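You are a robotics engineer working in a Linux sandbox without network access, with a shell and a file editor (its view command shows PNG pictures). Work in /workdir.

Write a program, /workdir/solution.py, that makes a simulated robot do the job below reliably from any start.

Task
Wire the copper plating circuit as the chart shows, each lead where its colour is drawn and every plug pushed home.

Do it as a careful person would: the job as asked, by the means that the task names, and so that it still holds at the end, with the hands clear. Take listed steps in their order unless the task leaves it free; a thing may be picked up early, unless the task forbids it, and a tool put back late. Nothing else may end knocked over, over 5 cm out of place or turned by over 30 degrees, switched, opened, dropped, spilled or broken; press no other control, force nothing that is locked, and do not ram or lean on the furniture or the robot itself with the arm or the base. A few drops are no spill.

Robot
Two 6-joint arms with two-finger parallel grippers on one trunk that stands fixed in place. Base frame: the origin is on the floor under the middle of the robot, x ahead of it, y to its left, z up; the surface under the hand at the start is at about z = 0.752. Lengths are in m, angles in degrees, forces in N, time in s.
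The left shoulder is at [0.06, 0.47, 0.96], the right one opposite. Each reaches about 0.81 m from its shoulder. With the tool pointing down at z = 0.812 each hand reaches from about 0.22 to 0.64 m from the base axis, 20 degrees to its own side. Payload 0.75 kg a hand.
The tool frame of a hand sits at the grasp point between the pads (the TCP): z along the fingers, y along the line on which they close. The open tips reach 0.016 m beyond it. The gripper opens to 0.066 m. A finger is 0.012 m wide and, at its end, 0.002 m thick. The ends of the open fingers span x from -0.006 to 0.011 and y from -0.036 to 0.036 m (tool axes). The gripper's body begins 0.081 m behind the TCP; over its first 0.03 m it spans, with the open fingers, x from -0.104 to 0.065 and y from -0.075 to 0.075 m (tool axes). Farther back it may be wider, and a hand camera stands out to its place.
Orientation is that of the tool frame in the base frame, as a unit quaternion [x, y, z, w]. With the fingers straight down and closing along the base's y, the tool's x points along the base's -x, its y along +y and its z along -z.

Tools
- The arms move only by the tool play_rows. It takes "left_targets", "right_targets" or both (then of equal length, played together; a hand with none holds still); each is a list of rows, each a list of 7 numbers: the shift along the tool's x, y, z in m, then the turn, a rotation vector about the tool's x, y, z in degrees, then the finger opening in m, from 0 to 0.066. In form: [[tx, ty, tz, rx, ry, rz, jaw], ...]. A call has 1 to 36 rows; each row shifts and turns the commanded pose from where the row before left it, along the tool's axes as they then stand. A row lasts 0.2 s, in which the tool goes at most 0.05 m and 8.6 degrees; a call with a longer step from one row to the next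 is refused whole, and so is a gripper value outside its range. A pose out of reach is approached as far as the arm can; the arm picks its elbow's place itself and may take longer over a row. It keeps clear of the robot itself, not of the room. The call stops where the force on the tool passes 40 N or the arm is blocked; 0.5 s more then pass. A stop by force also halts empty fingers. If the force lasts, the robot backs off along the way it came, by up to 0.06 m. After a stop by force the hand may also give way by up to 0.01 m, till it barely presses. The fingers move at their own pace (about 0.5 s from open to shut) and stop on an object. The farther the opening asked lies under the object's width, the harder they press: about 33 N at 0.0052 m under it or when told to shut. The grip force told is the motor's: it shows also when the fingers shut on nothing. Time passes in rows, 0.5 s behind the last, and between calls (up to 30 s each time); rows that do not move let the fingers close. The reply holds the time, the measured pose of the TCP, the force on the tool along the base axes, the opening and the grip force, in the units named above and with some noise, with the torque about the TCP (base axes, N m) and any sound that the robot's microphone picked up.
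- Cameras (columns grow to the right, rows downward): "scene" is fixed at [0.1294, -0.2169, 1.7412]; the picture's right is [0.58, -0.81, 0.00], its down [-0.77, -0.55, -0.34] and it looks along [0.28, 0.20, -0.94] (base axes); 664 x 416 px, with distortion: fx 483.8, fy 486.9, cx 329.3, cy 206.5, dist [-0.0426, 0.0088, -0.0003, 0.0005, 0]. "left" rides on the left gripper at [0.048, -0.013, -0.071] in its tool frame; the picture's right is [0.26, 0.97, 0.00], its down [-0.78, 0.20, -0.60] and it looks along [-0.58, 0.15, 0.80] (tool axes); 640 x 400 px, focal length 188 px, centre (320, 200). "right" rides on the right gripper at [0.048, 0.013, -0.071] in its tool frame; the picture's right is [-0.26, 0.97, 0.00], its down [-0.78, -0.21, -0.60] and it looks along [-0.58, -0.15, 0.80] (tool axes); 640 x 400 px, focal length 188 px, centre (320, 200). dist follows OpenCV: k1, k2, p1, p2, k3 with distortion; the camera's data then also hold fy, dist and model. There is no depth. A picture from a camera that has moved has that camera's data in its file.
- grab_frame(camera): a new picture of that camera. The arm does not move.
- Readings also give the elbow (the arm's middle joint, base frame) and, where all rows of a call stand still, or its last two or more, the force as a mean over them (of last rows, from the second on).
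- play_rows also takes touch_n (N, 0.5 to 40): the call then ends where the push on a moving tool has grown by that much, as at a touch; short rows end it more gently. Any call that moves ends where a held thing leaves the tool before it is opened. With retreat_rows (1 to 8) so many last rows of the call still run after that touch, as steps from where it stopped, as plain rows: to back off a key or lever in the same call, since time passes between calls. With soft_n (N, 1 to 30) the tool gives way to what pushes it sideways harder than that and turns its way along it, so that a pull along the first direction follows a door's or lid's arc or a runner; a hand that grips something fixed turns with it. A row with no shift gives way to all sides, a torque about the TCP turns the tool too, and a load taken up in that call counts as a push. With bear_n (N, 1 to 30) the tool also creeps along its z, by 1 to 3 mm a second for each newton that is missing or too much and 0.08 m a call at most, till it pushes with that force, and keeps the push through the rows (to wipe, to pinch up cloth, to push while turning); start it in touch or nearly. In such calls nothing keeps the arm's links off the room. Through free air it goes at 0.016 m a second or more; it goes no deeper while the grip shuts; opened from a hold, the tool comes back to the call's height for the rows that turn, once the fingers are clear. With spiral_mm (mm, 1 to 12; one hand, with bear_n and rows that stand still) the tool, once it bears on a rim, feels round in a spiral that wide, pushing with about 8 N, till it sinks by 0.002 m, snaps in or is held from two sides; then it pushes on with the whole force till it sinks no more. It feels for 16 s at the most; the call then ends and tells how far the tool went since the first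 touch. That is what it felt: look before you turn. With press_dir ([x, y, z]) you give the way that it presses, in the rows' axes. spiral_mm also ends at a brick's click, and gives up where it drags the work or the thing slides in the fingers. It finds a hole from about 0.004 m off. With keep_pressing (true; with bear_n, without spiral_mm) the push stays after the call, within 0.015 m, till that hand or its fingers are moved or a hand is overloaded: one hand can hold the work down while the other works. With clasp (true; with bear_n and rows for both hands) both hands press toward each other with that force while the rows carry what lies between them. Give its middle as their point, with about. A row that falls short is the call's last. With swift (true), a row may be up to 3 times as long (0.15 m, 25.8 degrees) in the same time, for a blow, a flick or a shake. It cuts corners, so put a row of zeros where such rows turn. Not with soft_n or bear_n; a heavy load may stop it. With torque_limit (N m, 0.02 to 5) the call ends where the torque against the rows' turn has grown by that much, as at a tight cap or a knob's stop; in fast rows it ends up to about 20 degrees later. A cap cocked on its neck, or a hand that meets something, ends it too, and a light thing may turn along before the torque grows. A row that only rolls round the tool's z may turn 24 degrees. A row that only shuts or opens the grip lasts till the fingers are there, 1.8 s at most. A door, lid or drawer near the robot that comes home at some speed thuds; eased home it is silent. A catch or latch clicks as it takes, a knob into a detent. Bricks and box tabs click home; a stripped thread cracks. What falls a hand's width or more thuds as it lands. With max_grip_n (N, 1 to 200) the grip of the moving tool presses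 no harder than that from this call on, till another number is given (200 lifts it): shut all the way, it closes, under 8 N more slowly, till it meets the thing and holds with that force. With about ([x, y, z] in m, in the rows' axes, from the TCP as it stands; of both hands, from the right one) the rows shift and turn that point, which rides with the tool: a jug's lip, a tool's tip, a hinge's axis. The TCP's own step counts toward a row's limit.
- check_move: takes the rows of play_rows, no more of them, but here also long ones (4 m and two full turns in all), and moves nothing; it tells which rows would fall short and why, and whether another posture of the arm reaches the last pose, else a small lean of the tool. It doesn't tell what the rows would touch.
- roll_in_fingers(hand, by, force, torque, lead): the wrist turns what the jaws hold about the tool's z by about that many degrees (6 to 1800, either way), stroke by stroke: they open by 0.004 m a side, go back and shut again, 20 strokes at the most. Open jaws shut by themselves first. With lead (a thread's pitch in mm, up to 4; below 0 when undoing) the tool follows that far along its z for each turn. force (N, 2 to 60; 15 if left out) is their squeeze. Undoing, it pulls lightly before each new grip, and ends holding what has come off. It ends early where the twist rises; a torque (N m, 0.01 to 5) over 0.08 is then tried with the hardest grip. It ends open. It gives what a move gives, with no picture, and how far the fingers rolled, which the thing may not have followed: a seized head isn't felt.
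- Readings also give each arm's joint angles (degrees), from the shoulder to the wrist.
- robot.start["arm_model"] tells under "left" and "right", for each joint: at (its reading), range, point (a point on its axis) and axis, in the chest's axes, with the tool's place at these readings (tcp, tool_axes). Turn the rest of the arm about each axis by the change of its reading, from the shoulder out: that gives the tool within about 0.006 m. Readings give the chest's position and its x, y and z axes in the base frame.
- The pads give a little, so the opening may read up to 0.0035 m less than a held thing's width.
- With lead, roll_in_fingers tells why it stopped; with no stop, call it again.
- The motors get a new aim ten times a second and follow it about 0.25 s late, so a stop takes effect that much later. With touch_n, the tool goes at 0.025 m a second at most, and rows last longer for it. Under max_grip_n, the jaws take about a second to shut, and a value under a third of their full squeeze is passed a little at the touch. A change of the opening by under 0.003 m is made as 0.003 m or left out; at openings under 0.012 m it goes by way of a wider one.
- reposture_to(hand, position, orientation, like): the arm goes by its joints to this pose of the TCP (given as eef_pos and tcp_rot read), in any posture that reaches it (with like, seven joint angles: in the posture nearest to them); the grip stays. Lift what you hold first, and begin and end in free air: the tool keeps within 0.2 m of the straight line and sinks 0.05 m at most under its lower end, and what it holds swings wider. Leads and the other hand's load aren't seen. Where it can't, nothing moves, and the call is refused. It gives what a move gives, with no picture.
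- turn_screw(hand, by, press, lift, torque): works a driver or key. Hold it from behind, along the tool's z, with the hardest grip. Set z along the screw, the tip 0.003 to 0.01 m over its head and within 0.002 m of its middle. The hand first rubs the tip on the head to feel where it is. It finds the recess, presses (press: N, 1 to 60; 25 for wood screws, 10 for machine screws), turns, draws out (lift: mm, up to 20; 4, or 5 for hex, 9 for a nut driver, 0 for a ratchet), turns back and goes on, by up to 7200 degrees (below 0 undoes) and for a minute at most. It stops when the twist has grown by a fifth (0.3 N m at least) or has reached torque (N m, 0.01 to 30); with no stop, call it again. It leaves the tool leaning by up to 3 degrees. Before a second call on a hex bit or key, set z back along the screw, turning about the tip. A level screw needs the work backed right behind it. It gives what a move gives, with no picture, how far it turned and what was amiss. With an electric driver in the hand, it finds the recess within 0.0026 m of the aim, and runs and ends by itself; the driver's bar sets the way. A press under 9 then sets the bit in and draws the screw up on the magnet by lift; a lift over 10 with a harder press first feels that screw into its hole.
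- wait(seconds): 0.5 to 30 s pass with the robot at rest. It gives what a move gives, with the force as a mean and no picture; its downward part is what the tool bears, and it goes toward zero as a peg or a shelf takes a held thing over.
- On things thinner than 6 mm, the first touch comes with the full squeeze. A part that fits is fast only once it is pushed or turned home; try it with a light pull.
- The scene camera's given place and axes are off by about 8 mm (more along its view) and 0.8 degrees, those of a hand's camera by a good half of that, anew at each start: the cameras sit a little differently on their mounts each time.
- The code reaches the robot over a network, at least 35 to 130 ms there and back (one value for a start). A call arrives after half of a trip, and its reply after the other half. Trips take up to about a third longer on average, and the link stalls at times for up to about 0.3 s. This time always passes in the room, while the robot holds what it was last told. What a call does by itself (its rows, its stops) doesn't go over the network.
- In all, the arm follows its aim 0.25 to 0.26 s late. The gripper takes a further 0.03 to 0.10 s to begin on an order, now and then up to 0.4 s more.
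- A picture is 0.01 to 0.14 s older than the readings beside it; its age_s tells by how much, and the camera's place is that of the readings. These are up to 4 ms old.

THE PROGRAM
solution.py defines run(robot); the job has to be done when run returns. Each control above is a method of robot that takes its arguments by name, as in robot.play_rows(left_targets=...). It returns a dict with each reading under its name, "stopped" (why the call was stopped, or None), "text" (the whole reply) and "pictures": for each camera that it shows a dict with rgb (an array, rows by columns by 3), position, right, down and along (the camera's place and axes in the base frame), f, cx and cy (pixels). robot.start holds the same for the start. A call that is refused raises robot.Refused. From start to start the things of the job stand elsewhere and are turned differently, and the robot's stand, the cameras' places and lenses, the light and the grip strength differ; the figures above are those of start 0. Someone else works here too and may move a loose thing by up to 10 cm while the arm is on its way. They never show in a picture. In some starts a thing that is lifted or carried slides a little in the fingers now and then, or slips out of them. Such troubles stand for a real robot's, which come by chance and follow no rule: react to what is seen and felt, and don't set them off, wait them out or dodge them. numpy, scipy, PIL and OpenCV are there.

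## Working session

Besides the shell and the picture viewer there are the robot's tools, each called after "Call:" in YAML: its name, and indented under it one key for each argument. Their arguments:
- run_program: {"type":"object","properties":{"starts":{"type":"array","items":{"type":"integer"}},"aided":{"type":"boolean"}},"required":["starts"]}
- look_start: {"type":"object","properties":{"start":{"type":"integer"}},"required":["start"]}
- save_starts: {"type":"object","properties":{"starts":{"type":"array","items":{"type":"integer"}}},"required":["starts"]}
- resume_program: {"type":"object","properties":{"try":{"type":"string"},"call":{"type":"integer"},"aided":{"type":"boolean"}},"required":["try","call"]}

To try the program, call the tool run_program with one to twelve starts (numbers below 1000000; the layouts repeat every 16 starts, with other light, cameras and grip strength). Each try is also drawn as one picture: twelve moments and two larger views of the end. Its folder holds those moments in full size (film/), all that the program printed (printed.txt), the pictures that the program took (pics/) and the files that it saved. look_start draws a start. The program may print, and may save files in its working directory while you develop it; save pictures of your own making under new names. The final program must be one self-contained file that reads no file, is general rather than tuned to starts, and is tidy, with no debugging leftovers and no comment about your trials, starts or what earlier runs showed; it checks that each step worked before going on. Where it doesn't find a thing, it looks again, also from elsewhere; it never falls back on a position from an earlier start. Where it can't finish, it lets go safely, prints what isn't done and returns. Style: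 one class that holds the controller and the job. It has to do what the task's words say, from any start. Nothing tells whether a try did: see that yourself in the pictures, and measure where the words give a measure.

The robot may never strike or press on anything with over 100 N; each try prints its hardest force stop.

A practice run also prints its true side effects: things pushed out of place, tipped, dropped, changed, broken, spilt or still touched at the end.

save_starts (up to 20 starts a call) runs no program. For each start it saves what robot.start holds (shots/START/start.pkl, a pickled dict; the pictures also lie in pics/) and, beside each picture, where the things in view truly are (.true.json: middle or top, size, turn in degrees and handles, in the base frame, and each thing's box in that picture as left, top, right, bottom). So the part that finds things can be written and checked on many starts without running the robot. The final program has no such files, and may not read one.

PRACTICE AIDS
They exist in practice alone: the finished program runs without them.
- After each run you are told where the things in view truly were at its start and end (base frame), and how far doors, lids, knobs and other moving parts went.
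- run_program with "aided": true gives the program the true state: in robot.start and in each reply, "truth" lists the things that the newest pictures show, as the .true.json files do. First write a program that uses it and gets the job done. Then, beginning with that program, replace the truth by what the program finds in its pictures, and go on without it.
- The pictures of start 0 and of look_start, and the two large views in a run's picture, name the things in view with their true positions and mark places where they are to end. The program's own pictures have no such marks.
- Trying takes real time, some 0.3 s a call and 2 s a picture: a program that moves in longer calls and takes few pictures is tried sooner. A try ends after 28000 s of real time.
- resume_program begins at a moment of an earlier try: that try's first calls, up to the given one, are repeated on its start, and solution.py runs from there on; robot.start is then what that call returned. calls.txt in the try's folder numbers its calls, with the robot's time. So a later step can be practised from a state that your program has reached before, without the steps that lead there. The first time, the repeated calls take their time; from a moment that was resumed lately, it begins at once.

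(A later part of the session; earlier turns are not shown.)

```bash
cd /workdir; cat dev/src/b_vision.py
```

```text
# ---------------------------------------------------------------- pictures and edge fitting

# Brightness, red against green, yellow against blue.
OPPONENT = np.array([[0.35, 0.35, 0.35], [1.0, -1.0, 0.0], [0.5, 0.5, -1.0]], np.float32)


def blurred(image, sigma):
    return cv2.GaussianBlur(image, (0, 0), sigma).reshape(image.shape)


def make_view(picture):
    """A hand camera's picture, ready for fitting; `free` marks the pixels that show the room."""
    rgb = picture['rgb'].astype(np.float32)
    free = np.zeros(rgb.shape[:2], np.uint8)
    free[3:-3, 3:-3] = 1
    return SimpleNamespace(rgb=rgb, image=blurred(rgb @ OPPONENT.T, 0.6), free=free, f=picture['f'],
                           centre=np.array([picture['cx'], picture['cy']]) - 0.5, camera=np.eye(4))


def project(view, camera, points):
    local = (points - camera[:3, 3]) @ camera[:3, :3]
    return local[..., :2] / np.maximum(local[..., 2:], 2 * MM) * view.f + view.centre


def project_many(view, camera, twists, points):
    """The points as seen from the camera after each of the twists."""
    local = (points - camera[:3, 3]) @ camera[:3, :3]
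    local = (local[None] - twists[:, None, :3]) @ Rotation.from_rotvec(twists[:, 3:]).as_matrix()
    return project(view, np.eye(4), local)


def project_edges(view, camera, points, tangents):
    """Pixels and unit normals of edge points."""
    pixels = project(view, camera, points)
    return pixels, unit(project(view, camera, points + tangents * 1e-4) - pixels)[:, ::-1] * [1, -1]


def rays(view, camera, pixels):
    return np.concatenate([(pixels - view.centre) / view.f, np.ones(pixels.shape[:-1] + (1,))], -1) @ camera[:3, :3].T


def sample(image, pixels, mode=cv2.INTER_LINEAR):
    flat = np.clip(pixels, -50, 2000).astype(np.float32).reshape(-1, 2)
    grid = np.concatenate([flat, np.zeros((1024 - len(flat) % 1024, 2), np.float32)]).reshape(-1, 1024, 2)
    values = cv2.remap(image, grid, None, mode).reshape((-1,) + image.shape[2:])
    return values[:len(flat)].reshape(pixels.shape[:-1] + image.shape[2:])


def is_free(view, pixels):
    return sample(view.free, pixels, cv2.INTER_NEAREST) > 0


def mask_fingers(view, mount, width, margin=3):
    hidden = np.zeros_like(view.free)
    for side in (-1, 1):
        for part in ('ABCPHFM', 'FMNOQGHI', 'HIJKPR'):
            corners = np.clip(project(view, mount, finger_points(part, width, side)), -3000, 3000)
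            cv2.fillConvexPoly(hidden, cv2.convexHull(np.round(corners).astype(np.int32)), 1)
    hidden[-40:] = 1
    view.free[cv2.dilate(hidden, np.ones((2 * margin + 1,) * 2, np.uint8)) > 0] = 0


def edge_response(step, contrast):
    """How strongly a step in colour agrees with the expected one."""
    return np.maximum((step * unit(contrast)).sum(-1), 0) ** 3 / ((step * step).sum(-1) + 1e-6)


def find_edges(view, image, pixels, normals, contrast, reach):
    """Offset along each normal to the best nearby edge, and a weight that is zero where there is none."""
    offsets = np.arange(-reach - 1.5, reach + 1.51, 0.5)
    line = pixels[:, None] + normals[:, None] * offsets[:, None]
    beside = 0.7 * normals[:, None, ::-1] * [1, -1]
    profile = (sample(image, line + beside) + sample(image, line - beside)) / 2
    response = edge_response(profile[:, 4:] - profile[:, :-4], contrast[:, None]) * is_free(view, line[:, 2:-2])
    before, here, after, offsets = response[:, :-2], response[:, 1:-1], response[:, 2:], offsets[3:-3]
    strength = here / (here + 0.15 * norm(contrast, axis=1)[:, None] + 3)
    strength *= (here >= before) & (here > after) & (before > 0) & (after > 0) & (strength > 0.3)
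    best = np.arange(len(pixels)), (strength * np.exp(-0.5 * (offsets / reach) ** 2)).argmax(1)
    vertex = (after[best] - before[best]) / np.maximum(2 * here[best] - before[best] - after[best], 1e-6)
    return offsets[best[1]] + 0.25 * np.clip(vertex, -1, 1), strength[best]


def align(parts, v, reaches, noise):
    """Fits parameters v, which have a standard normal prior, so that outlines lie on edges.

    Each part is (view, image, outline, contrast), where outline(v) gives pixels and normals. Returns v, how well each
    point sits on an edge, and the covariance of v.
    """
    steps = np.eye(len(v)) * 1e-3
    for reach in reaches:
        found = []
        for view, image, outline, contrast in parts:
            pixels, normals = outline(v)
            slopes = np.stack([((outline(v + step)[0] - pixels) * normals).sum(1) * 1e3 for step in steps], 1)
            found.append((*find_edges(view, image, pixels, normals, contrast, reach), slopes))
        offsets, strength, slopes = map(np.concatenate, zip(*found))
        change, scale = np.zeros(len(v)), max(reach / 3, 0.5)
        for _ in range(4):
            weights = strength / (1 + ((offsets - slopes @ change) / scale) ** 2) ** 2 / (2 * noise * scale) ** 2
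            covariance = inv(slopes.T @ (slopes * weights[:, None]) + np.eye(len(v)))
            change = covariance @ (slopes.T @ (weights * offsets) - v)
        v = v + change
    return v, strength * np.exp(-0.5 * ((offsets - slopes @ change) / 0.7) ** 2), covariance


def search(view, image, pixels_of, normals, contrast, size):
    """A few distinct starting values for align, from a random search that narrows as the picture sharpens."""
    random = np.random.default_rng(0)
    trials = np.r_[np.zeros((1, size)), random.normal(size=(1500, size))]
    for blur, scatter in ((5, 0.35), (3.5, 0.2), (2, 0)):
        soft, pixels = blurred(image, 0.7 * blur), pixels_of(trials)
        response = edge_response(sample(soft, pixels + normals * blur) - sample(soft, pixels - normals * blur), contrast)
        score = np.where(is_free(view, pixels), response / (response + 0.3 * norm(contrast, axis=1) + 3), 0.2).mean(1)
        trials = trials[np.argsort(0.002 * (trials ** 2).sum(1) - score)]
        if scatter:
            trials = np.r_[trials[:25], np.repeat(trials[:25], 20, 0) + random.normal(size=(500, size)) * scatter]
    starts = []
    for v in trials[:60]:
        if len(starts) < 4 and all(norm(v - other) > 0.7 for other in starts):
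            starts.append(v)
    return starts


def fit_mount(view, hand, width):
    """The camera's true place on the hand, from the outline of the fingers: pose, its spread and the fit's quality."""
    points, tangents = [], []
    for side in (-1, 1):
        for edge, first, last, count in (('MA', 0.3, 0.93, 14), ('AB', 0.3, 0.7, 4), ('BC', 0.06, 0.93, 30)):
            a, b = finger_points(edge, width, side)
            points += [a + (b - a) * share for share in np.linspace(first, last, count)]
            tangents += [unit(a - b) * side] * count
    points, tangents, contrast = np.array(points), np.array(tangents), np.full((len(points), 1), 100.0)
    mount, spread, image = nominal_mount(hand), np.diag([0.005] * 3 + [0.006] * 3), view.image[..., :1].copy()
    part = (view, image, lambda v: project_edges(view, mount @ twist(spread @ v), points, tangents), contrast)
    starts = search(view, image, lambda trials: project_many(view, mount, trials @ spread.T, points),
                    part[2](np.zeros(6))[1], contrast, 6)
    v, fit, covariance = max((align([part], v, (6, 4, 3, 2, 2), 1.0) for v in starts), key=lambda f: f[1].sum())
    return mount @ twist(spread @ v), spread @ np.linalg.cholesky(covariance), fit.mean()


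# ---------------------------------------------------------------- the board in a picture

def cast(eye, directions):
    """Depth and colour of the bare board and table along rays."""
    directions = np.where(np.abs(directions) < 1e-9, 1e-9, directions)
    depth = np.where(directions[:, 2] < 0, -eye[2] / directions[:, 2], 9.0)
    colour = np.tile(np.array(PAINT['table'][0], float), (len(directions), 1))
    for name, block in BLOCKS.items():
        crossings = (block[:, None] - eye) / directions
        near = crossings.min(0)
        entry = near.max(1)
        hit = (entry < crossings.max(0).min(1)) & (entry > 0) & (entry < depth)
        depth[hit] = entry[hit]
        colour[hit] = np.where(near[hit].argmax(1)[:, None] == 2, *PAINT[name])
    points = eye + directions * depth[:, None]
    for name, place in SOCKETS.items():
        colour[norm(points - place, axis=1) < SOCKET_RADIUS] = COLOURS[SOCKET_COLOURS[name]]
    return depth, colour


def board_edges():
    """Points and tangents along the edges of the blocks and round the sockets."""
    points, tangents = [], []
    for name, (low, high) in BLOCKS.items():
        corners = [(low[0], low[1]), (high[0], low[1]), (high[0], high[1]), (low[0], high[1])]
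        for a, b in zip(corners, corners[1:] + corners[:1]) if name != 'tank' else ():
            lines = [((*a, high[2]), (*b, high[2]), 5 * MM)]
            if name != 'dial':
                lines += [((*a, low[2]), (*b, low[2]), 10 * MM), ((*a, low[2]), (*a, high[2]), 7 * MM)]
            for first, last, gap in lines:
                span = np.subtract(last, first)
                count = int(norm(span) / gap)
                points += [first + span * share for share in (np.arange(count) + 1) / (count + 1)]
                tangents += [unit(span)] * count
    for place in SOCKETS.values():
        for angle in np.arange(32) * np.pi / 16:
            points.append(place + SOCKET_RADIUS * np.array([np.cos(angle), np.sin(angle), 0]))
            tangents.append([-np.sin(angle), np.cos(angle), 0])
    return np.array(points), np.array(tangents)


EDGE_POINTS, EDGE_TANGENTS = board_edges()


def visible_edges(view, camera):
    """The board's edge points that this camera should see, with the step in colour across each."""
    pixels, normals = project_edges(view, camera, EDGE_POINTS, EDGE_TANGENTS)
    eye = camera[:3, 3]
    depth = (EDGE_POINTS - eye) @ camera[:3, 2]
    seen = np.flatnonzero((depth > 0.02) & is_free(view, pixels))
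    seen = seen[np.sort(np.unique(np.round(pixels[seen] / 2.5), axis=0, return_index=True)[1])]
    seen = seen[cast(eye, rays(view, camera, pixels[seen]))[0] > depth[seen] - 2 * MM]
    a, b, c, d = (cast(eye, rays(view, camera, pixels[seen] + normals[seen] * by))[1] for by in (-1.5, -0.3, 0.3, 1.5))
    contrast = (c - b) @ OPPONENT.T
    clear = (norm(contrast, axis=1) > 22) & (a == b).all(1) & (c == d).all(1)
    return EDGE_POINTS[seen[clear]], EDGE_TANGENTS[seen[clear]], contrast[clear]


def fit_board(view, camera, spread):
    """Corrects a camera pose, whose twist has the given spread, by the board's edges; None if too few are in view."""
    points, tangents, contrast = visible_edges(view, camera)
    if len(points) < 60:
        return None
    some = slice(None, None, len(points) // 220 + 1)
    starts = search(view, view.image, lambda trials: project_many(view, camera, 1.3 * trials @ spread.T, points[some]),
                    project_edges(view, camera, points[some], tangents[some])[1], contrast[some], 6)
    fits = []
    for v in [np.zeros(6)] + [1.3 * start for start in starts]:
        for reaches in ((7, 5, 4), (3, 2, 2)):
            points, tangents, contrast = visible_edges(view, camera @ twist(spread @ v))
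            if len(points) < 60:
                break
            part = (view, view.image,
                    lambda u: project_edges(view, camera @ twist(spread @ u), points, tangents), contrast)
            v, fit, covariance = align([part], v, reaches, 1.5)
        else:
            fits.append(SimpleNamespace(twist=spread @ v, covariance=spread @ covariance @ spread.T, quality=fit.mean(),
                                        count=len(fit), surprise=v @ v, score=fit.sum() - 0.2 * len(fit) - v @ v))
    return max(fits, key=lambda f: f.score, default=None)
```

```bash
cd /workdir; cat dev/src/c_plugs.py; cat dev/src/d_job.py
```

```text
# ---------------------------------------------------------------- plugs in a picture

LYING_SPREAD = np.array([4 * MM, 3 * MM, 1.5 * MM, 0.2, 0.02, 0.15])


def colour_maps(view, colour):
    """How surely each pixel has a lead's colour, and an image in which that colour is bright."""
    r, g, b = np.moveaxis(blurred(view.rgb, 0.6), -1, 0)
    if colour == 'black':
        brightest = np.maximum(np.maximum(r, g), b)
        light = np.percentile(brightest[view.free > 0], 70)
        chroma = brightest - np.minimum(np.minimum(r, g), b)
        return np.clip((0.72 - (brightest + 1.5 * chroma) / light) / 0.3, 0, 1), (-(r + g + b) / 3 * 150 / light)[..., None]
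    share, image = {'red': ((r - np.maximum(g, b)) / (r + 15) - 0.42, r - 1.3 * g),
                    'yellow': ((np.minimum(r, g) - b) / (g + 15) - 0.47, (r + g) / 2 - 1.4 * b),
                    'blue': ((b - np.maximum(r, g)) / (b + 15) - 0.3, b - (r + g) / 2)}[colour]
    return np.clip(0.5 + share / 0.2, 0, 1), image[..., None]


def plug_template():
    """Points along and across a plug, with positive weights where its colour is and negative ones where it is not."""
    body = [(s, t, 1 / 15) for s in (-3, -9, -15, -21, -27) for t in (-3.8, 0, 3.8)]
    tail = [(s, 0, 0.3 / 3) for s in (-33, -36, -39)]
    flanks = [(s, t, -0.8 / 10) for s in (-3, -9, -15, -21, -27) for t in (-10, 10)]
    ends = [(s, t, -0.5 / 9) for s, t in ((4, -4.5), (4, 4.5), (9, -4.5), (9, 4.5), (5, 0), (10, 0), (22, 0), (-37, -6), (-37, 6))]
    along, across, weights = np.array(body + tail + flanks + ends).T
    return along * MM, across * MM, weights


def plug_likeness(view, member, places, axes):
    """How well plugs at these poses fit the colour map: 1.3 at the most, and less for what is hidden."""
    along, across, weights = plug_template()
    sideways = unit(np.cross(axes, view.camera[:3, 3] - places))
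    points = places[..., None, :] + along[:, None] * axes[..., None, :] + across[:, None] * sideways[..., None, :]
    pixels = project(view, view.camera, points)
    return np.where(is_free(view, pixels), sample(member, pixels), 0.4) @ weights


def turned_part(sides, *rings):
    angles = np.arange(sides) * 2 * np.pi / sides
    return np.array([(along, radius * np.cos(a), radius * np.sin(a)) for along, radius in rings for a in angles]) * 1.015 * MM


# Corners of a plug's hexagonal body, of its strain relief and of its pin, in the plug's frame.
PLUG_PARTS = dict(body=turned_part(6, (0, 6.9), (-28, 6.9), (-30, 5.0)), tail=turned_part(16, (-29, 3.9), (-40, 2.3)),
                  pin=turned_part(16, (-1, 2.0), (14.5, 2.0), (17, 1.0)))


def plug_outline(view, frame, names):
    """Points and tangents, in the plug's frame, on the outline that the named parts of a plug have in a view."""
    camera = inv(frame) @ view.camera
    corners = {name: project(view, camera, part).astype(np.float32) for name, part in PLUG_PARTS.items()}
    hulls = {name: cv2.convexHull(corners[name], returnPoints=False)[:, 0] for name in corners}
    points, tangents = [], []
    for name in names:
        hull, part = hulls[name], PLUG_PARTS[name]
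        for a, b in zip(hull, np.roll(hull, -1)):
            count = round(norm(corners[name][a] - corners[name][b]) / (2.5 if norm(part[a] - part[b]) > 7 * MM else 1.2))
            for share in (np.arange(count) + 0.5) / max(count, 1):
                point = part[a] + (part[b] - part[a]) * share
                pixel = tuple(project(view, camera, point))
                if point[0] > -39.5 * MM and all(cv2.pointPolygonTest(corners[other][hulls[other]], pixel, True) < -0.7
                                                 for other in hulls if other != name):
                    points.append(point)
                    tangents.append(unit(part[a] - part[b]))
    return np.reshape(points, (-1, 3)), np.reshape(tangents, (-1, 3))


def pin_image(view):
    """An image in which narrow, upright things such as a held plug's pin are bright."""
    rgb = blurred(view.rgb[40:220, 240:400], 0.5)
    contrast = norm(rgb - median_filter(rgb, size=(1, 21, 1)), axis=2)
    image = np.zeros(view.free.shape + (1,), np.float32)
    image[40:220, 240:400, 0] = cv2.GaussianBlur(120 * contrast / (contrast + 25), (0, 0), 0.9, sigmaY=0.3)
    return image


def fit_plug(views, colour, frame, spread, reaches=((5, 3), (2, 2)), start=np.zeros(6), pin=None):
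    """Refines a plug's pose in one or more views; the spread is that of a twist about the middle of its body."""
    middle = pose(np.eye(3), [-BODY / 2, 0, 0])

    def placed(v):
        return frame @ middle @ twist(spread * v) @ inv(middle)

    def part(view, image, names, v):
        points, tangents = plug_outline(view, placed(v), names)
        return (view, image, lambda u: project_edges(view, inv(placed(u)) @ view.camera, points, tangents),
                np.full((len(points), 1), 90.0))

    images, v = [colour_maps(view, colour)[1] for view in views], start
    for reach in reaches:
        parts = [part(view, image, ('body', 'tail'), v) for view, image in zip(views, images)]
        parts += [part(views[0], pin, ('pin',), v)] * len(views) if pin is not None else []
        v, fit, covariance = align(parts, v, reach, 0.6)
    shown = np.concatenate([is_free(view, outline(v)[0]) for view, _, outline, _ in parts])
    frame = placed(v)
    return SimpleNamespace(colour=colour, frame=frame, place=frame[:3, 3], axis=frame[:3, 0], shown=shown.mean(), v=v,
                           quality=fit.sum() / max(shown.sum(), 8), doubt=np.sqrt(np.diag(covariance)) * spread)


def plug_frame(place, axis, normal=UP):
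    across = unit(np.cross(normal, axis))
    return pose(np.array([axis, across, np.cross(axis, across)]).T, place)


def find_plugs(view, colour):
    """The plugs of one colour that lie in this view, on the table or on the board, the likeliest first."""
    member = colour_maps(view, colour)[0]
    thickness = cv2.distanceTransform(((member > 0.5) & (view.free > 0)).astype(np.uint8), cv2.DIST_L2, 3)
    rows, columns = np.nonzero((thickness >= 1.3) & (thickness >= cv2.dilate(thickness, np.ones((3, 3))) - 0.5))
    eye, directions = view.camera[:3, 3], rays(view, view.camera, np.c_[columns, rows].astype(float))
    depth = cast(eye, directions)[0]
    floor = eye[2] + directions[:, 2] * depth
    depth = (floor + RADIUS - eye[2]) / np.minimum(directions[:, 2], -1e-3)
    middles = eye + directions * depth[:, None]
    radius = thickness[rows, columns] * depth / view.f
    middles = middles[(radius > 3.2 * MM) & (radius < 12 * MM) & (norm(middles - eye, axis=1) < 0.45)]
    middles = middles[np.unique(np.round(middles / (2 * MM)), axis=0, return_index=True)[1]]
    middles = middles[::len(middles) // 1500 + 1]
    angles = np.radians(np.arange(0, 360, 10))
    axes = np.c_[np.cos(angles), np.sin(angles), 0 * angles]
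    likeness = plug_likeness(view, member, middles[:, None] + axes * BODY / 2, axes[None])
    plugs = []
    while len(plugs) < 4 and likeness.size and likeness.max() > 0.6:
        i, j = np.unravel_index(likeness.argmax(), likeness.shape)
        plug = fit_plug([view], colour, plug_frame(middles[i] + axes[j] * BODY / 2, axes[j]), LYING_SPREAD)
        plug.likeness = plug_likeness(view, member, plug.place, plug.axis)
        plugs.append(plug)
        gap = middles - (plug.place - plug.axis * BODY / 2)
        likeness[(np.abs(gap @ plug.axis) < BODY) & (norm(np.cross(gap, plug.axis), axis=1) < 9 * MM)] = likeness[i] = 0
    return plugs


# ---------------------------------------------------------------- the robot and the job

# Spread of the unknowns of an arm: the board's pose, then each joint's offset and its change with the joint's angle.
MODEL_SPREAD = np.r_[0.03, 0.035, 0.008, 0.012, 0.012, 0.04, [2.5] * 6, [0.012] * 6]
VIEW_SPREAD = np.array([1.5 * MM] * 3 + [0.005] * 3)
# By how much friction keeps each joint behind its command when it goes up and when it goes down.
LAG_RISING = np.array([-0.2, -0.7, -0.42, -0.35, -0.35, -0.4])
LAG_FALLING = np.array([0.2, 1.3, 0.6, 0.35, 0.4, 0.4])
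GRIP_POINT = np.array([2.0, 0.0, 9.5]) * MM
GRIP_BACK = 17 * MM


class Wiring:
    def __init__(self, robot):
        self.robot, self.reading = robot, robot.start
        self.arms = {hand: SimpleNamespace(hand=hand, command=self.read_tool(hand), jaw=WIDE, mount=nominal_mount(hand),
                                           board=None, errors=np.zeros(18), covariance=np.eye(18)) for hand in SIDE}

    def note(self, *words):
        pass

    # ---- where the arms truly are

    def read_tool(self, hand):
        return pose(Rotation.from_quat(self.reading[hand + '_tcp_rot']).as_matrix(), self.reading[hand + '_eef_pos'])

    def joints(self, arm):
        return inverse(arm.hand, self.read_tool(arm.hand))

    def width(self, arm):
        return self.reading[arm.hand + '_gripper_width']

    @staticmethod
    def calibration(arm, q, errors):
        """The board's pose in the base frame, and what has to be added to the joint readings q."""
        errors, s = errors * MODEL_SPREAD, SIDE[arm.hand]
        return arm.board @ twist(errors[:6]), errors[6:12] + errors[12:] * (q - [-45 * s, 25, 90, 0, 70, -45 * s])

    def tool_at(self, arm, q, errors=None):
        board, offsets = self.calibration(arm, q, arm.errors if errors is None else errors)
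        return inv(board) @ forward(arm.hand, q + offsets)

    def tool(self, arm):
        return self.tool_at(arm, self.joints(arm))

    def joints_for(self, arm, tool):
        q = inverse(arm.hand, self.calibration(arm, np.zeros(6), arm.errors)[0] @ tool)
        return q - self.calibration(arm, q, arm.errors)[1]

    def predict_camera(self, arm):
        """The camera's pose by the arm's model, its slopes over the model's unknowns, and its covariance."""
        q = self.joints(arm)
        camera = self.tool_at(arm, q) @ arm.mount
        slopes = np.stack([untwist(inv(camera) @ self.tool_at(arm, q, arm.errors + step) @ arm.mount) * 1e3
                           for step in np.eye(18) * 1e-3], 1)
        return camera, slopes, slopes @ arm.covariance @ slopes.T + np.diag(VIEW_SPREAD ** 2)

    def place_view(self, arm, view, learn=True):
        """Gives a view its camera pose; where it shows the board, the arm's model learns from it."""
        view.camera, slopes, covariance = self.predict_camera(arm)
        fit = fit_board(view, view.camera, np.linalg.cholesky(covariance))
        view.fit, view.anchored = fit, fit is not None and fit.quality > 0.35 and fit.surprise < 30
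        if view.anchored:
            view.camera = view.camera @ twist(fit.twist)
            if learn:
                gain = arm.covariance @ slopes.T @ inv(covariance)
                arm.errors = arm.errors + gain @ fit.twist
                arm.covariance = arm.covariance - gain @ (covariance - fit.covariance) @ gain.T
        view.tool = view.camera @ inv(arm.mount)
        return view

    def look(self, arm):
        view = make_view(self.robot.grab_frame(camera=arm.hand)['pictures'][arm.hand])
        mask_fingers(view, arm.mount, self.width(arm))
        return self.place_view(arm, view)

    def find_board(self, arm, view):
        arm.mount, _, quality = fit_mount(view, arm.hand, self.width(arm))
        mask_fingers(view, arm.mount, self.width(arm))
        scores = {}
        for y in (-0.24, -0.16, -0.08, 0.0, 0.08, 0.16):
            arm.board = pose(np.eye(3), [0.44, y, 0.74])
            if self.place_view(arm, view, learn=False).anchored:
                scores[y] = view.fit.score
        arm.board = pose(np.eye(3), [0.44, max(scores, key=scores.get), 0.74])
        return self.place_view(arm, view)

    # ---- moving

    def play(self, arm, commands, **options):
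        """Sends the arm through commanded poses in the base frame; False if it was stopped on the way."""
        for first in range(0, len(commands), 36):
            rows = []
            for command in commands[first:first + 36]:
                step, arm.command = untwist(inv(arm.command) @ command), command
                rows.append([*map(float, step[:3]), *map(float, np.degrees(step[3:])), float(arm.jaw)])
            self.reading = self.robot.play_rows(**{arm.hand + '_targets': rows}, **options)
            if self.reading['stopped'] or 'out of reach' in self.reading['text']:
                arm.command = self.read_tool(arm.hand)
                return False
        return True

    def move(self, arm, *tools, speed=0.16, rest=0, **options):
        """Moves the true tool through poses along straight lines, leading each joint by its friction."""
        q = self.joints(arm)
        here, path = self.tool_at(arm, q), [q]
        for tool in tools:
            start, end = path[-1], self.joints_for(arm, tool)
            count = int(max(norm(tool[:3, 3] - here[:3, 3]) / (0.2 * speed), np.abs(end - start).max() / 5.5)) + 1
            for share in (np.arange(count) + 1) / count:
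                turned = self.tool_at(arm, start + (end - start) * share)[:3, :3]
                path.append(self.joints_for(arm, pose(turned, here[:3, 3] + (tool[:3, 3] - here[:3, 3]) * share)))
            here = tool
        lag = np.clip(q - inverse(arm.hand, arm.command), 1.7 * LAG_RISING, 1.7 * LAG_FALLING)
        commands = [arm.command]
        for before, after in zip(path, path[1:]):
            change = after - before
            full = np.where(change > 0, np.minimum(lag, LAG_RISING), np.maximum(lag, LAG_FALLING))
            lag = lag + (full - lag) * np.minimum(np.abs(change) / 0.25, 1)
            last, step = commands[-1], untwist(inv(commands[-1]) @ forward(arm.hand, after - lag))
            count = int(max(norm(step[:3]) / 0.045, np.degrees(norm(step[3:])) / 8.2)) + 1
            commands += [last @ twist(step * (i + 1) / count) for i in range(count)]
        return self.play(arm, commands[1:] + commands[-1:] * rest, **options)

    def settle(self, arm, tool, tolerance=1.2 * MM, tries=3):
        for _ in range(tries):
            if norm(self.tool(arm)[:3, 3] - tool[:3, 3]) > tolerance:
                self.move(arm, tool, rest=1)

    def set_jaw(self, arm, width, rows=3, **options):
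        arm.jaw = width
        self.play(arm, [arm.command] * rows, **options)

    def grasp_pose(self, plug, tilt):
        a = plug.axis
        up = unit(UP - a * (a @ UP))
        c, s = np.cos(np.radians(tilt)), np.sin(np.radians(tilt))
        x, z = a * c + up * s, a * s - up * c
        rotation = np.array([x, np.cross(z, x), z]).T
        return pose(rotation, plug.place - a * GRIP_BACK - rotation @ GRIP_POINT)
```

```bash
cd /workdir; cat dev/dbg.py; cat dev/mont.py; cat solution.py; cat dev/t8.py
```

```text
import sys,pickle,time; sys.path.insert(0,'/workdir/dev')
from job import *
np.set_printoptions(precision=1,suppress=True,linewidth=200)
def mm(v): return np.round(np.asarray(v)*1000,1)
class Tap:
    def __init__(s,robot): s.r=robot;s.start=robot.start;s.Refused=robot.Refused;s.n=0;s.pic=None
    def __getattr__(s,name):
        def call(**kw):
            s.n+=1;o=getattr(s.r,name)(**kw)
            if name=='grab_frame': s.pic=o['pictures'][kw['camera']];s.truth=o.get('truth')
            return o
        return call
class Debug(Wiring):
    verbose=True
    def __init__(s,robot):
        super().__init__(Tap(robot));s.views=[];s.hist=[]
    def note(s,*w): print('  *',*w)
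    def play(s,arm,commands,**kw):
        ok=super().play(arm,commands,**kw);h=arm.hand;r=s.reading
        s.hist.append(dict(n=s.robot.n,hand=h,command=arm.command,q=s.joints(arm),qc=inverse(h,arm.command),tool=s.tool(arm),r={k:v for k,v in r.items() if k not in('pictures','truth')}))
        extra=[l for l in r['text'].split('\n') if not l.startswith(('left_','right_','chest','clock')) and 'joints allow' not in l]
        if s.verbose or extra or not ok: print('#%d'%s.robot.n,h,len(commands),'t',r['clock'],'at',mm(s.tool(arm)[:3,3]),'lag',np.round(s.joints(arm)-inverse(h,arm.command),1),'F',r[h+'_ft_force'],'w',r[h+'_gripper_width'],r[h+'_finger_force'],kw or '',r['stopped'] or '',extra or '')
        return ok
    def move(s,arm,*tools,**kw):
        ok=super().move(arm,*tools,**kw)
        if s.verbose: print('     miss',mm(s.tool(arm)[:3,3]-tools[-1][:3,3]),np.degrees(untwist(s.tool(arm)@inv(tools[-1]))[3:]),'q',np.round(s.joints(arm)))
        return ok
    def look(s,arm,*a,**k):
        v=super().look(arm,*a,**k);f=v.fit
        print('#%d'%s.robot.n,'look',len(s.views),arm.hand,v.anchored,f and 'q %.2f n %d s %.1f %s %s'%(f.quality,f.count,f.surprise,mm(f.twist[:3]),np.degrees(f.twist[3:])))
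        v.index=len(s.views)
        s.views.append(dict(pic=s.robot.pic,truth=s.robot.truth,hand=arm.hand,camera=v.camera,mount=arm.mount,width=s.width(arm),call=s.robot.n,anchored=v.anchored,model=s.tool(arm)))
        return v
    def save(s): pickle.dump(s.views,open('views.pkl','wb'));pickle.dump(s.hist,open('hist.pkl','wb'))
def restore(d):
    v=make_view(d['pic']);v.camera=d['camera'];v.tool=d['camera']@inv(d['mount']);mask_fingers(v,d['mount'],d['width']);return v
def show(p): return '%s %s yaw %.1f pitch %.1f q %.2f sh %.2f like %.2f'%(p.colour,mm(p.place),np.degrees(np.arctan2(-p.axis[1],-p.axis[0])),np.degrees(np.arcsin(p.axis[2])),p.quality,p.shown,getattr(p,'likeness',0))
import sys,pickle; sys.path.insert(0,'/workdir/dev')
from dbg import *
V=pickle.load(open(sys.argv[1]+'/views.pkl','rb'));idx=eval(sys.argv[2]);crop=eval(sys.argv[3]) if len(sys.argv)>3 else (0,0,640,400,1,3)
x0,y0,x1,y1,k,n=crop
ims=[]
for i in idx:
    im=cv2.resize(V[i]['pic']['rgb'][y0:y1,x0:x1],None,fx=k,fy=k,interpolation=cv2.INTER_CUBIC);cv2.putText(im,str(i),(5,22),0,.7,(255,0,255),2);ims.append(im)
while len(ims)%n: ims.append(ims[0]*0)
cv2.imwrite('/workdir/view/a.png',np.vstack([np.hstack(ims[i:i+n]) for i in range(0,len(ims),n)])[:,:,::-1])
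import sys
sys.path.insert(0, '/workdir/dev')
from dbg import *
def run(robot):
    c = Debug(robot)
    try: go(c, robot)
    finally: c.save()
def go(c, robot):
    L, R = c.arms['left'], c.arms['right']
    for a in (L, R): c.find_board(a, make_view(robot.start['pictures'][a.hand]))
    c.move(R, pose(pointing(0, 0), [-.1, -.36, .28]))
    for p, yaw, pitch in [([0, .05, .2], -10, 40), ([-.05, .12, .2], 0, 5), ([-.06, .24, .17], 0, -20)]:
        c.move(L, pose(pointing(yaw, pitch), p), rest=1); v = c.look(L)
    plugs = [p for p in find_plugs(v, 'red') if p.likeness > .8]
    for p in plugs: print(show(p))
    plug = plugs[0]
    L.jaw = .036
    for h in (.06, .025):
        G = c.grasp_pose(plug, 32)
        c.move(L, shifted(G, [0, 0, h]), rest=1); v = c.look(L)
        plug = fit_plug([v], 'red', plug.place, plug.axis, UP, np.array([4e-3, 3e-3, 2e-3, .1, .02])); print(show(plug))
    G = c.grasp_pose(plug, 32)
    c.move(L, shifted(G, [0, 0, .008]), speed=.06, rest=1); c.settle(L, shifted(G, [0, 0, .008]))
    c.move(L, shifted(G, [0, 0, .0005]), speed=.04, rest=1); v = c.look(L)
    plug = fit_plug([v], 'red', plug.place, plug.axis, UP, np.array([4e-3, 3e-3, 2e-3, .1, .02])); print(show(plug))
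    held = inv(c.tool(L)); axis = held[:3, :3] @ plug.axis; axis[1] = 0; axis = unit(axis)
    c.set_jaw(L, 0.0, 4)
    place = apply(inv(c.tool(L)), plug.place) * [1, 0, 1]
    c.move(L, shifted(G, [0, 0, .07]), rest=1)
    def refit():
        v0 = c.look(L); v = make_view(c.robot.pic); v.camera = L.mount; mask_fingers(v, L.mount, c.width(L), 0)
        p = max((fit_plug([v], 'red', place - axis * d, axis, np.cross(axis, [0, 1, 0]), np.array([3e-3, 1e-3, 2e-3, .03, .08])) for d in (0, .003, .006)), key=lambda p: p.quality)
        print('held', mm(p.place), np.degrees([np.arctan2(p.axis[0], p.axis[2]), p.axis[1]]), '%.2f' % p.quality, 'tip-socket', mm(apply(v0.tool, p.place + PIN * p.axis) - S), 'axis', 57.3 * v0.tool[:3, :3] @ p.axis)
        return p
    S = SOCKETS['supply +']
    p = refit(); place, axis = p.place, p.axis
    pitch = np.degrees(np.arctan2(axis[0], axis[2]))
    Rm = pointing(-5, pitch)
    I = pose(Rm, S - Rm @ (place + PIN * axis))
    c.move(L, shifted(G, [0, 0, .18]), shifted(I, [0, 0, .07]), shifted(I, [0, 0, .03]), rest=1); refit()
    c.move(L, shifted(I, [0, 0, .012]), speed=.05, rest=1); refit()
    c.verbose = False
    np.set_printoptions(precision=1)
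    T = place + PIN * axis
    def tip(q=None): return (apply(c.tool_at(L, c.joints(L) if q is None else q), T) - S) * 1000
    def qc(): return inverse('left', L.command)
    def state(): return 'tip %s lag %s F %s T %s %s' % (tip(), c.joints(L) - qc(), c.reading['left_ft_force'], c.reading['left_wrist_torque'], c.reading['stopped'] or '')
    def truth(): print('      truth', [(t['centre'], t['tilt'], t['foot_top_z'][0]) for t in c.robot.truth if t['name'] == 'red banana plug' and t['centre'][2] > .79])
    for dx, dy in [(0, 5), (0, 0), (-1.5, 0), (-3, 0), (-4.5, 0), (1.5, 0), (-1.5, 1.5), (-1.5, 3), (-1.5, -1.5), (-1.5, -3), (0, 0), (-1, 0), (-2, 0), (-1, 1)]:
        A = shifted(I, np.array([dx, dy, 0]) * MM)
        c.move(L, shifted(c.tool(L), [0, 0, .012 - min(tip()[2], 0) * MM]), speed=.05)
        c.move(L, shifted(A, [0, 0, .009]), speed=.05)
        c.move(L, shifted(A, [0, 0, .003]), speed=.03)
        print('peck', dx, dy, state())
        for z in (-3, -7):
            c.move(L, shifted(A, [-.0002 * abs(z), .0001 * abs(z), z * MM]), speed=.02); print('    ', state())
        refit(); truth()
        if tip()[2] < -2 and (dx, dy) in [(-1, 0), (-2, 0), (-1, 1)]: break
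    aim = tip()
    for k in range(16):
        t = tip() - aim
        cmd = L.command; B = c.calibration(L, c.joints(L), L.errors)[0][:3, :3]
        c.play(L, [shifted(cmd, B @ [-t[0] * MM * .7, -t[1] * MM * .7, -3.5 * MM])] * 2); print('push', state())
        if k % 2: refit(); truth()
        if c.reading['left_ft_force'][2] > 28: break
    c.verbose = True
    c.move(L, c.tool(L), rest=1); refit()
    c.set_jaw(L, .036, 4); c.look(L)
    T = c.tool(L)
    c.move(L, shifted(T, -T[:3, 2] * .04 + [0, 0, .01]), rest=1); c.look(L)
    c.move(L, pose(pointing(0, 10), [-.03, .12, .22]), rest=1); c.look(L)
    c.move(L, pose(pointing(0, 0), [-.1, .36, .28]))
    robot.grab_frame(camera='scene')
import sys,pickle; sys.path.insert(0,'/workdir/dev')
from dbg import *
from t4 import overlay
ims=[];pins=[]
for run,idx in (('006',[[6],[7],[8],[7,8],[9]]),('007',[[6],[7],[8],[7,8],[9]]),('008',[[6],[7],[8],[7,8],[9],[11],[16,17,18]])):
  V=pickle.load(open(f'runs/{run}_start5/views.pkl','rb'))
  for ii in idx:
    vs=[]
    for i in ii:
        d=V[i];v=make_view(d['pic']);v.camera=d['mount'];mask_fingers(v,d['mount'],d['width'],0);vs.append(v)
    T=d['camera']@inv(d['mount']);pitch=np.degrees(np.arctan2(T[0,2],-T[2,2]));t=[t for t in d['truth'] if t['name']=='red banana plug'][0]
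    centre=apply(inv(T),np.array(t['centre'])-[.4183,0,.74 if run=='008' else .744])
    a=unit(np.array([.853,0,.522]));t0=time.time()
    pin=np.median([pin_image(v) for v in vs],0).astype(np.float32)
    F=plug_frame(np.array([17,0,19])*MM,a,np.cross(a,[0,1,0]))
    ps=[fit_plug(vs,'red',F@twist(np.array([0,0,0,r,0,0])),np.array([3e-3,1e-3,3e-3,.15,.12,.03]),pin=pin) for r in np.radians([0,15,30,45])]
    p=max(ps,key=lambda p:p.quality)
    print(run,ii,'true angle %.0f centre'%(pitch+t['tilt']),mm(centre),'| fit',mm(p.place-11.5*MM*p.axis),np.round(np.degrees([np.arctan2(p.axis[0],p.axis[2]),p.axis[1]]),1),'tip',mm(p.place+PIN*p.axis),'%.2f'%p.quality,np.round([np.degrees(np.arctan2(q.axis[0],q.axis[2])) for q in ps]),np.round([100*q.quality for q in ps]),mm(p.doubt[[2,4]]),'%.1fs'%(time.time()-t0))
    ims.append(overlay(v,[p],4)[105*4:255*4,300*4:355*4]);pins.append(cv2.resize(np.repeat(pin[105:165,300:355]*2,3,2).clip(0,255).astype(np.uint8),None,fx=4,fy=4))
ims=[np.vstack(x) for x in zip(pins,ims)][:16]
cv2.imwrite('view/a.png',np.vstack([np.hstack(ims[:8]),np.hstack(ims[8:])])[:,:,::-1])
```

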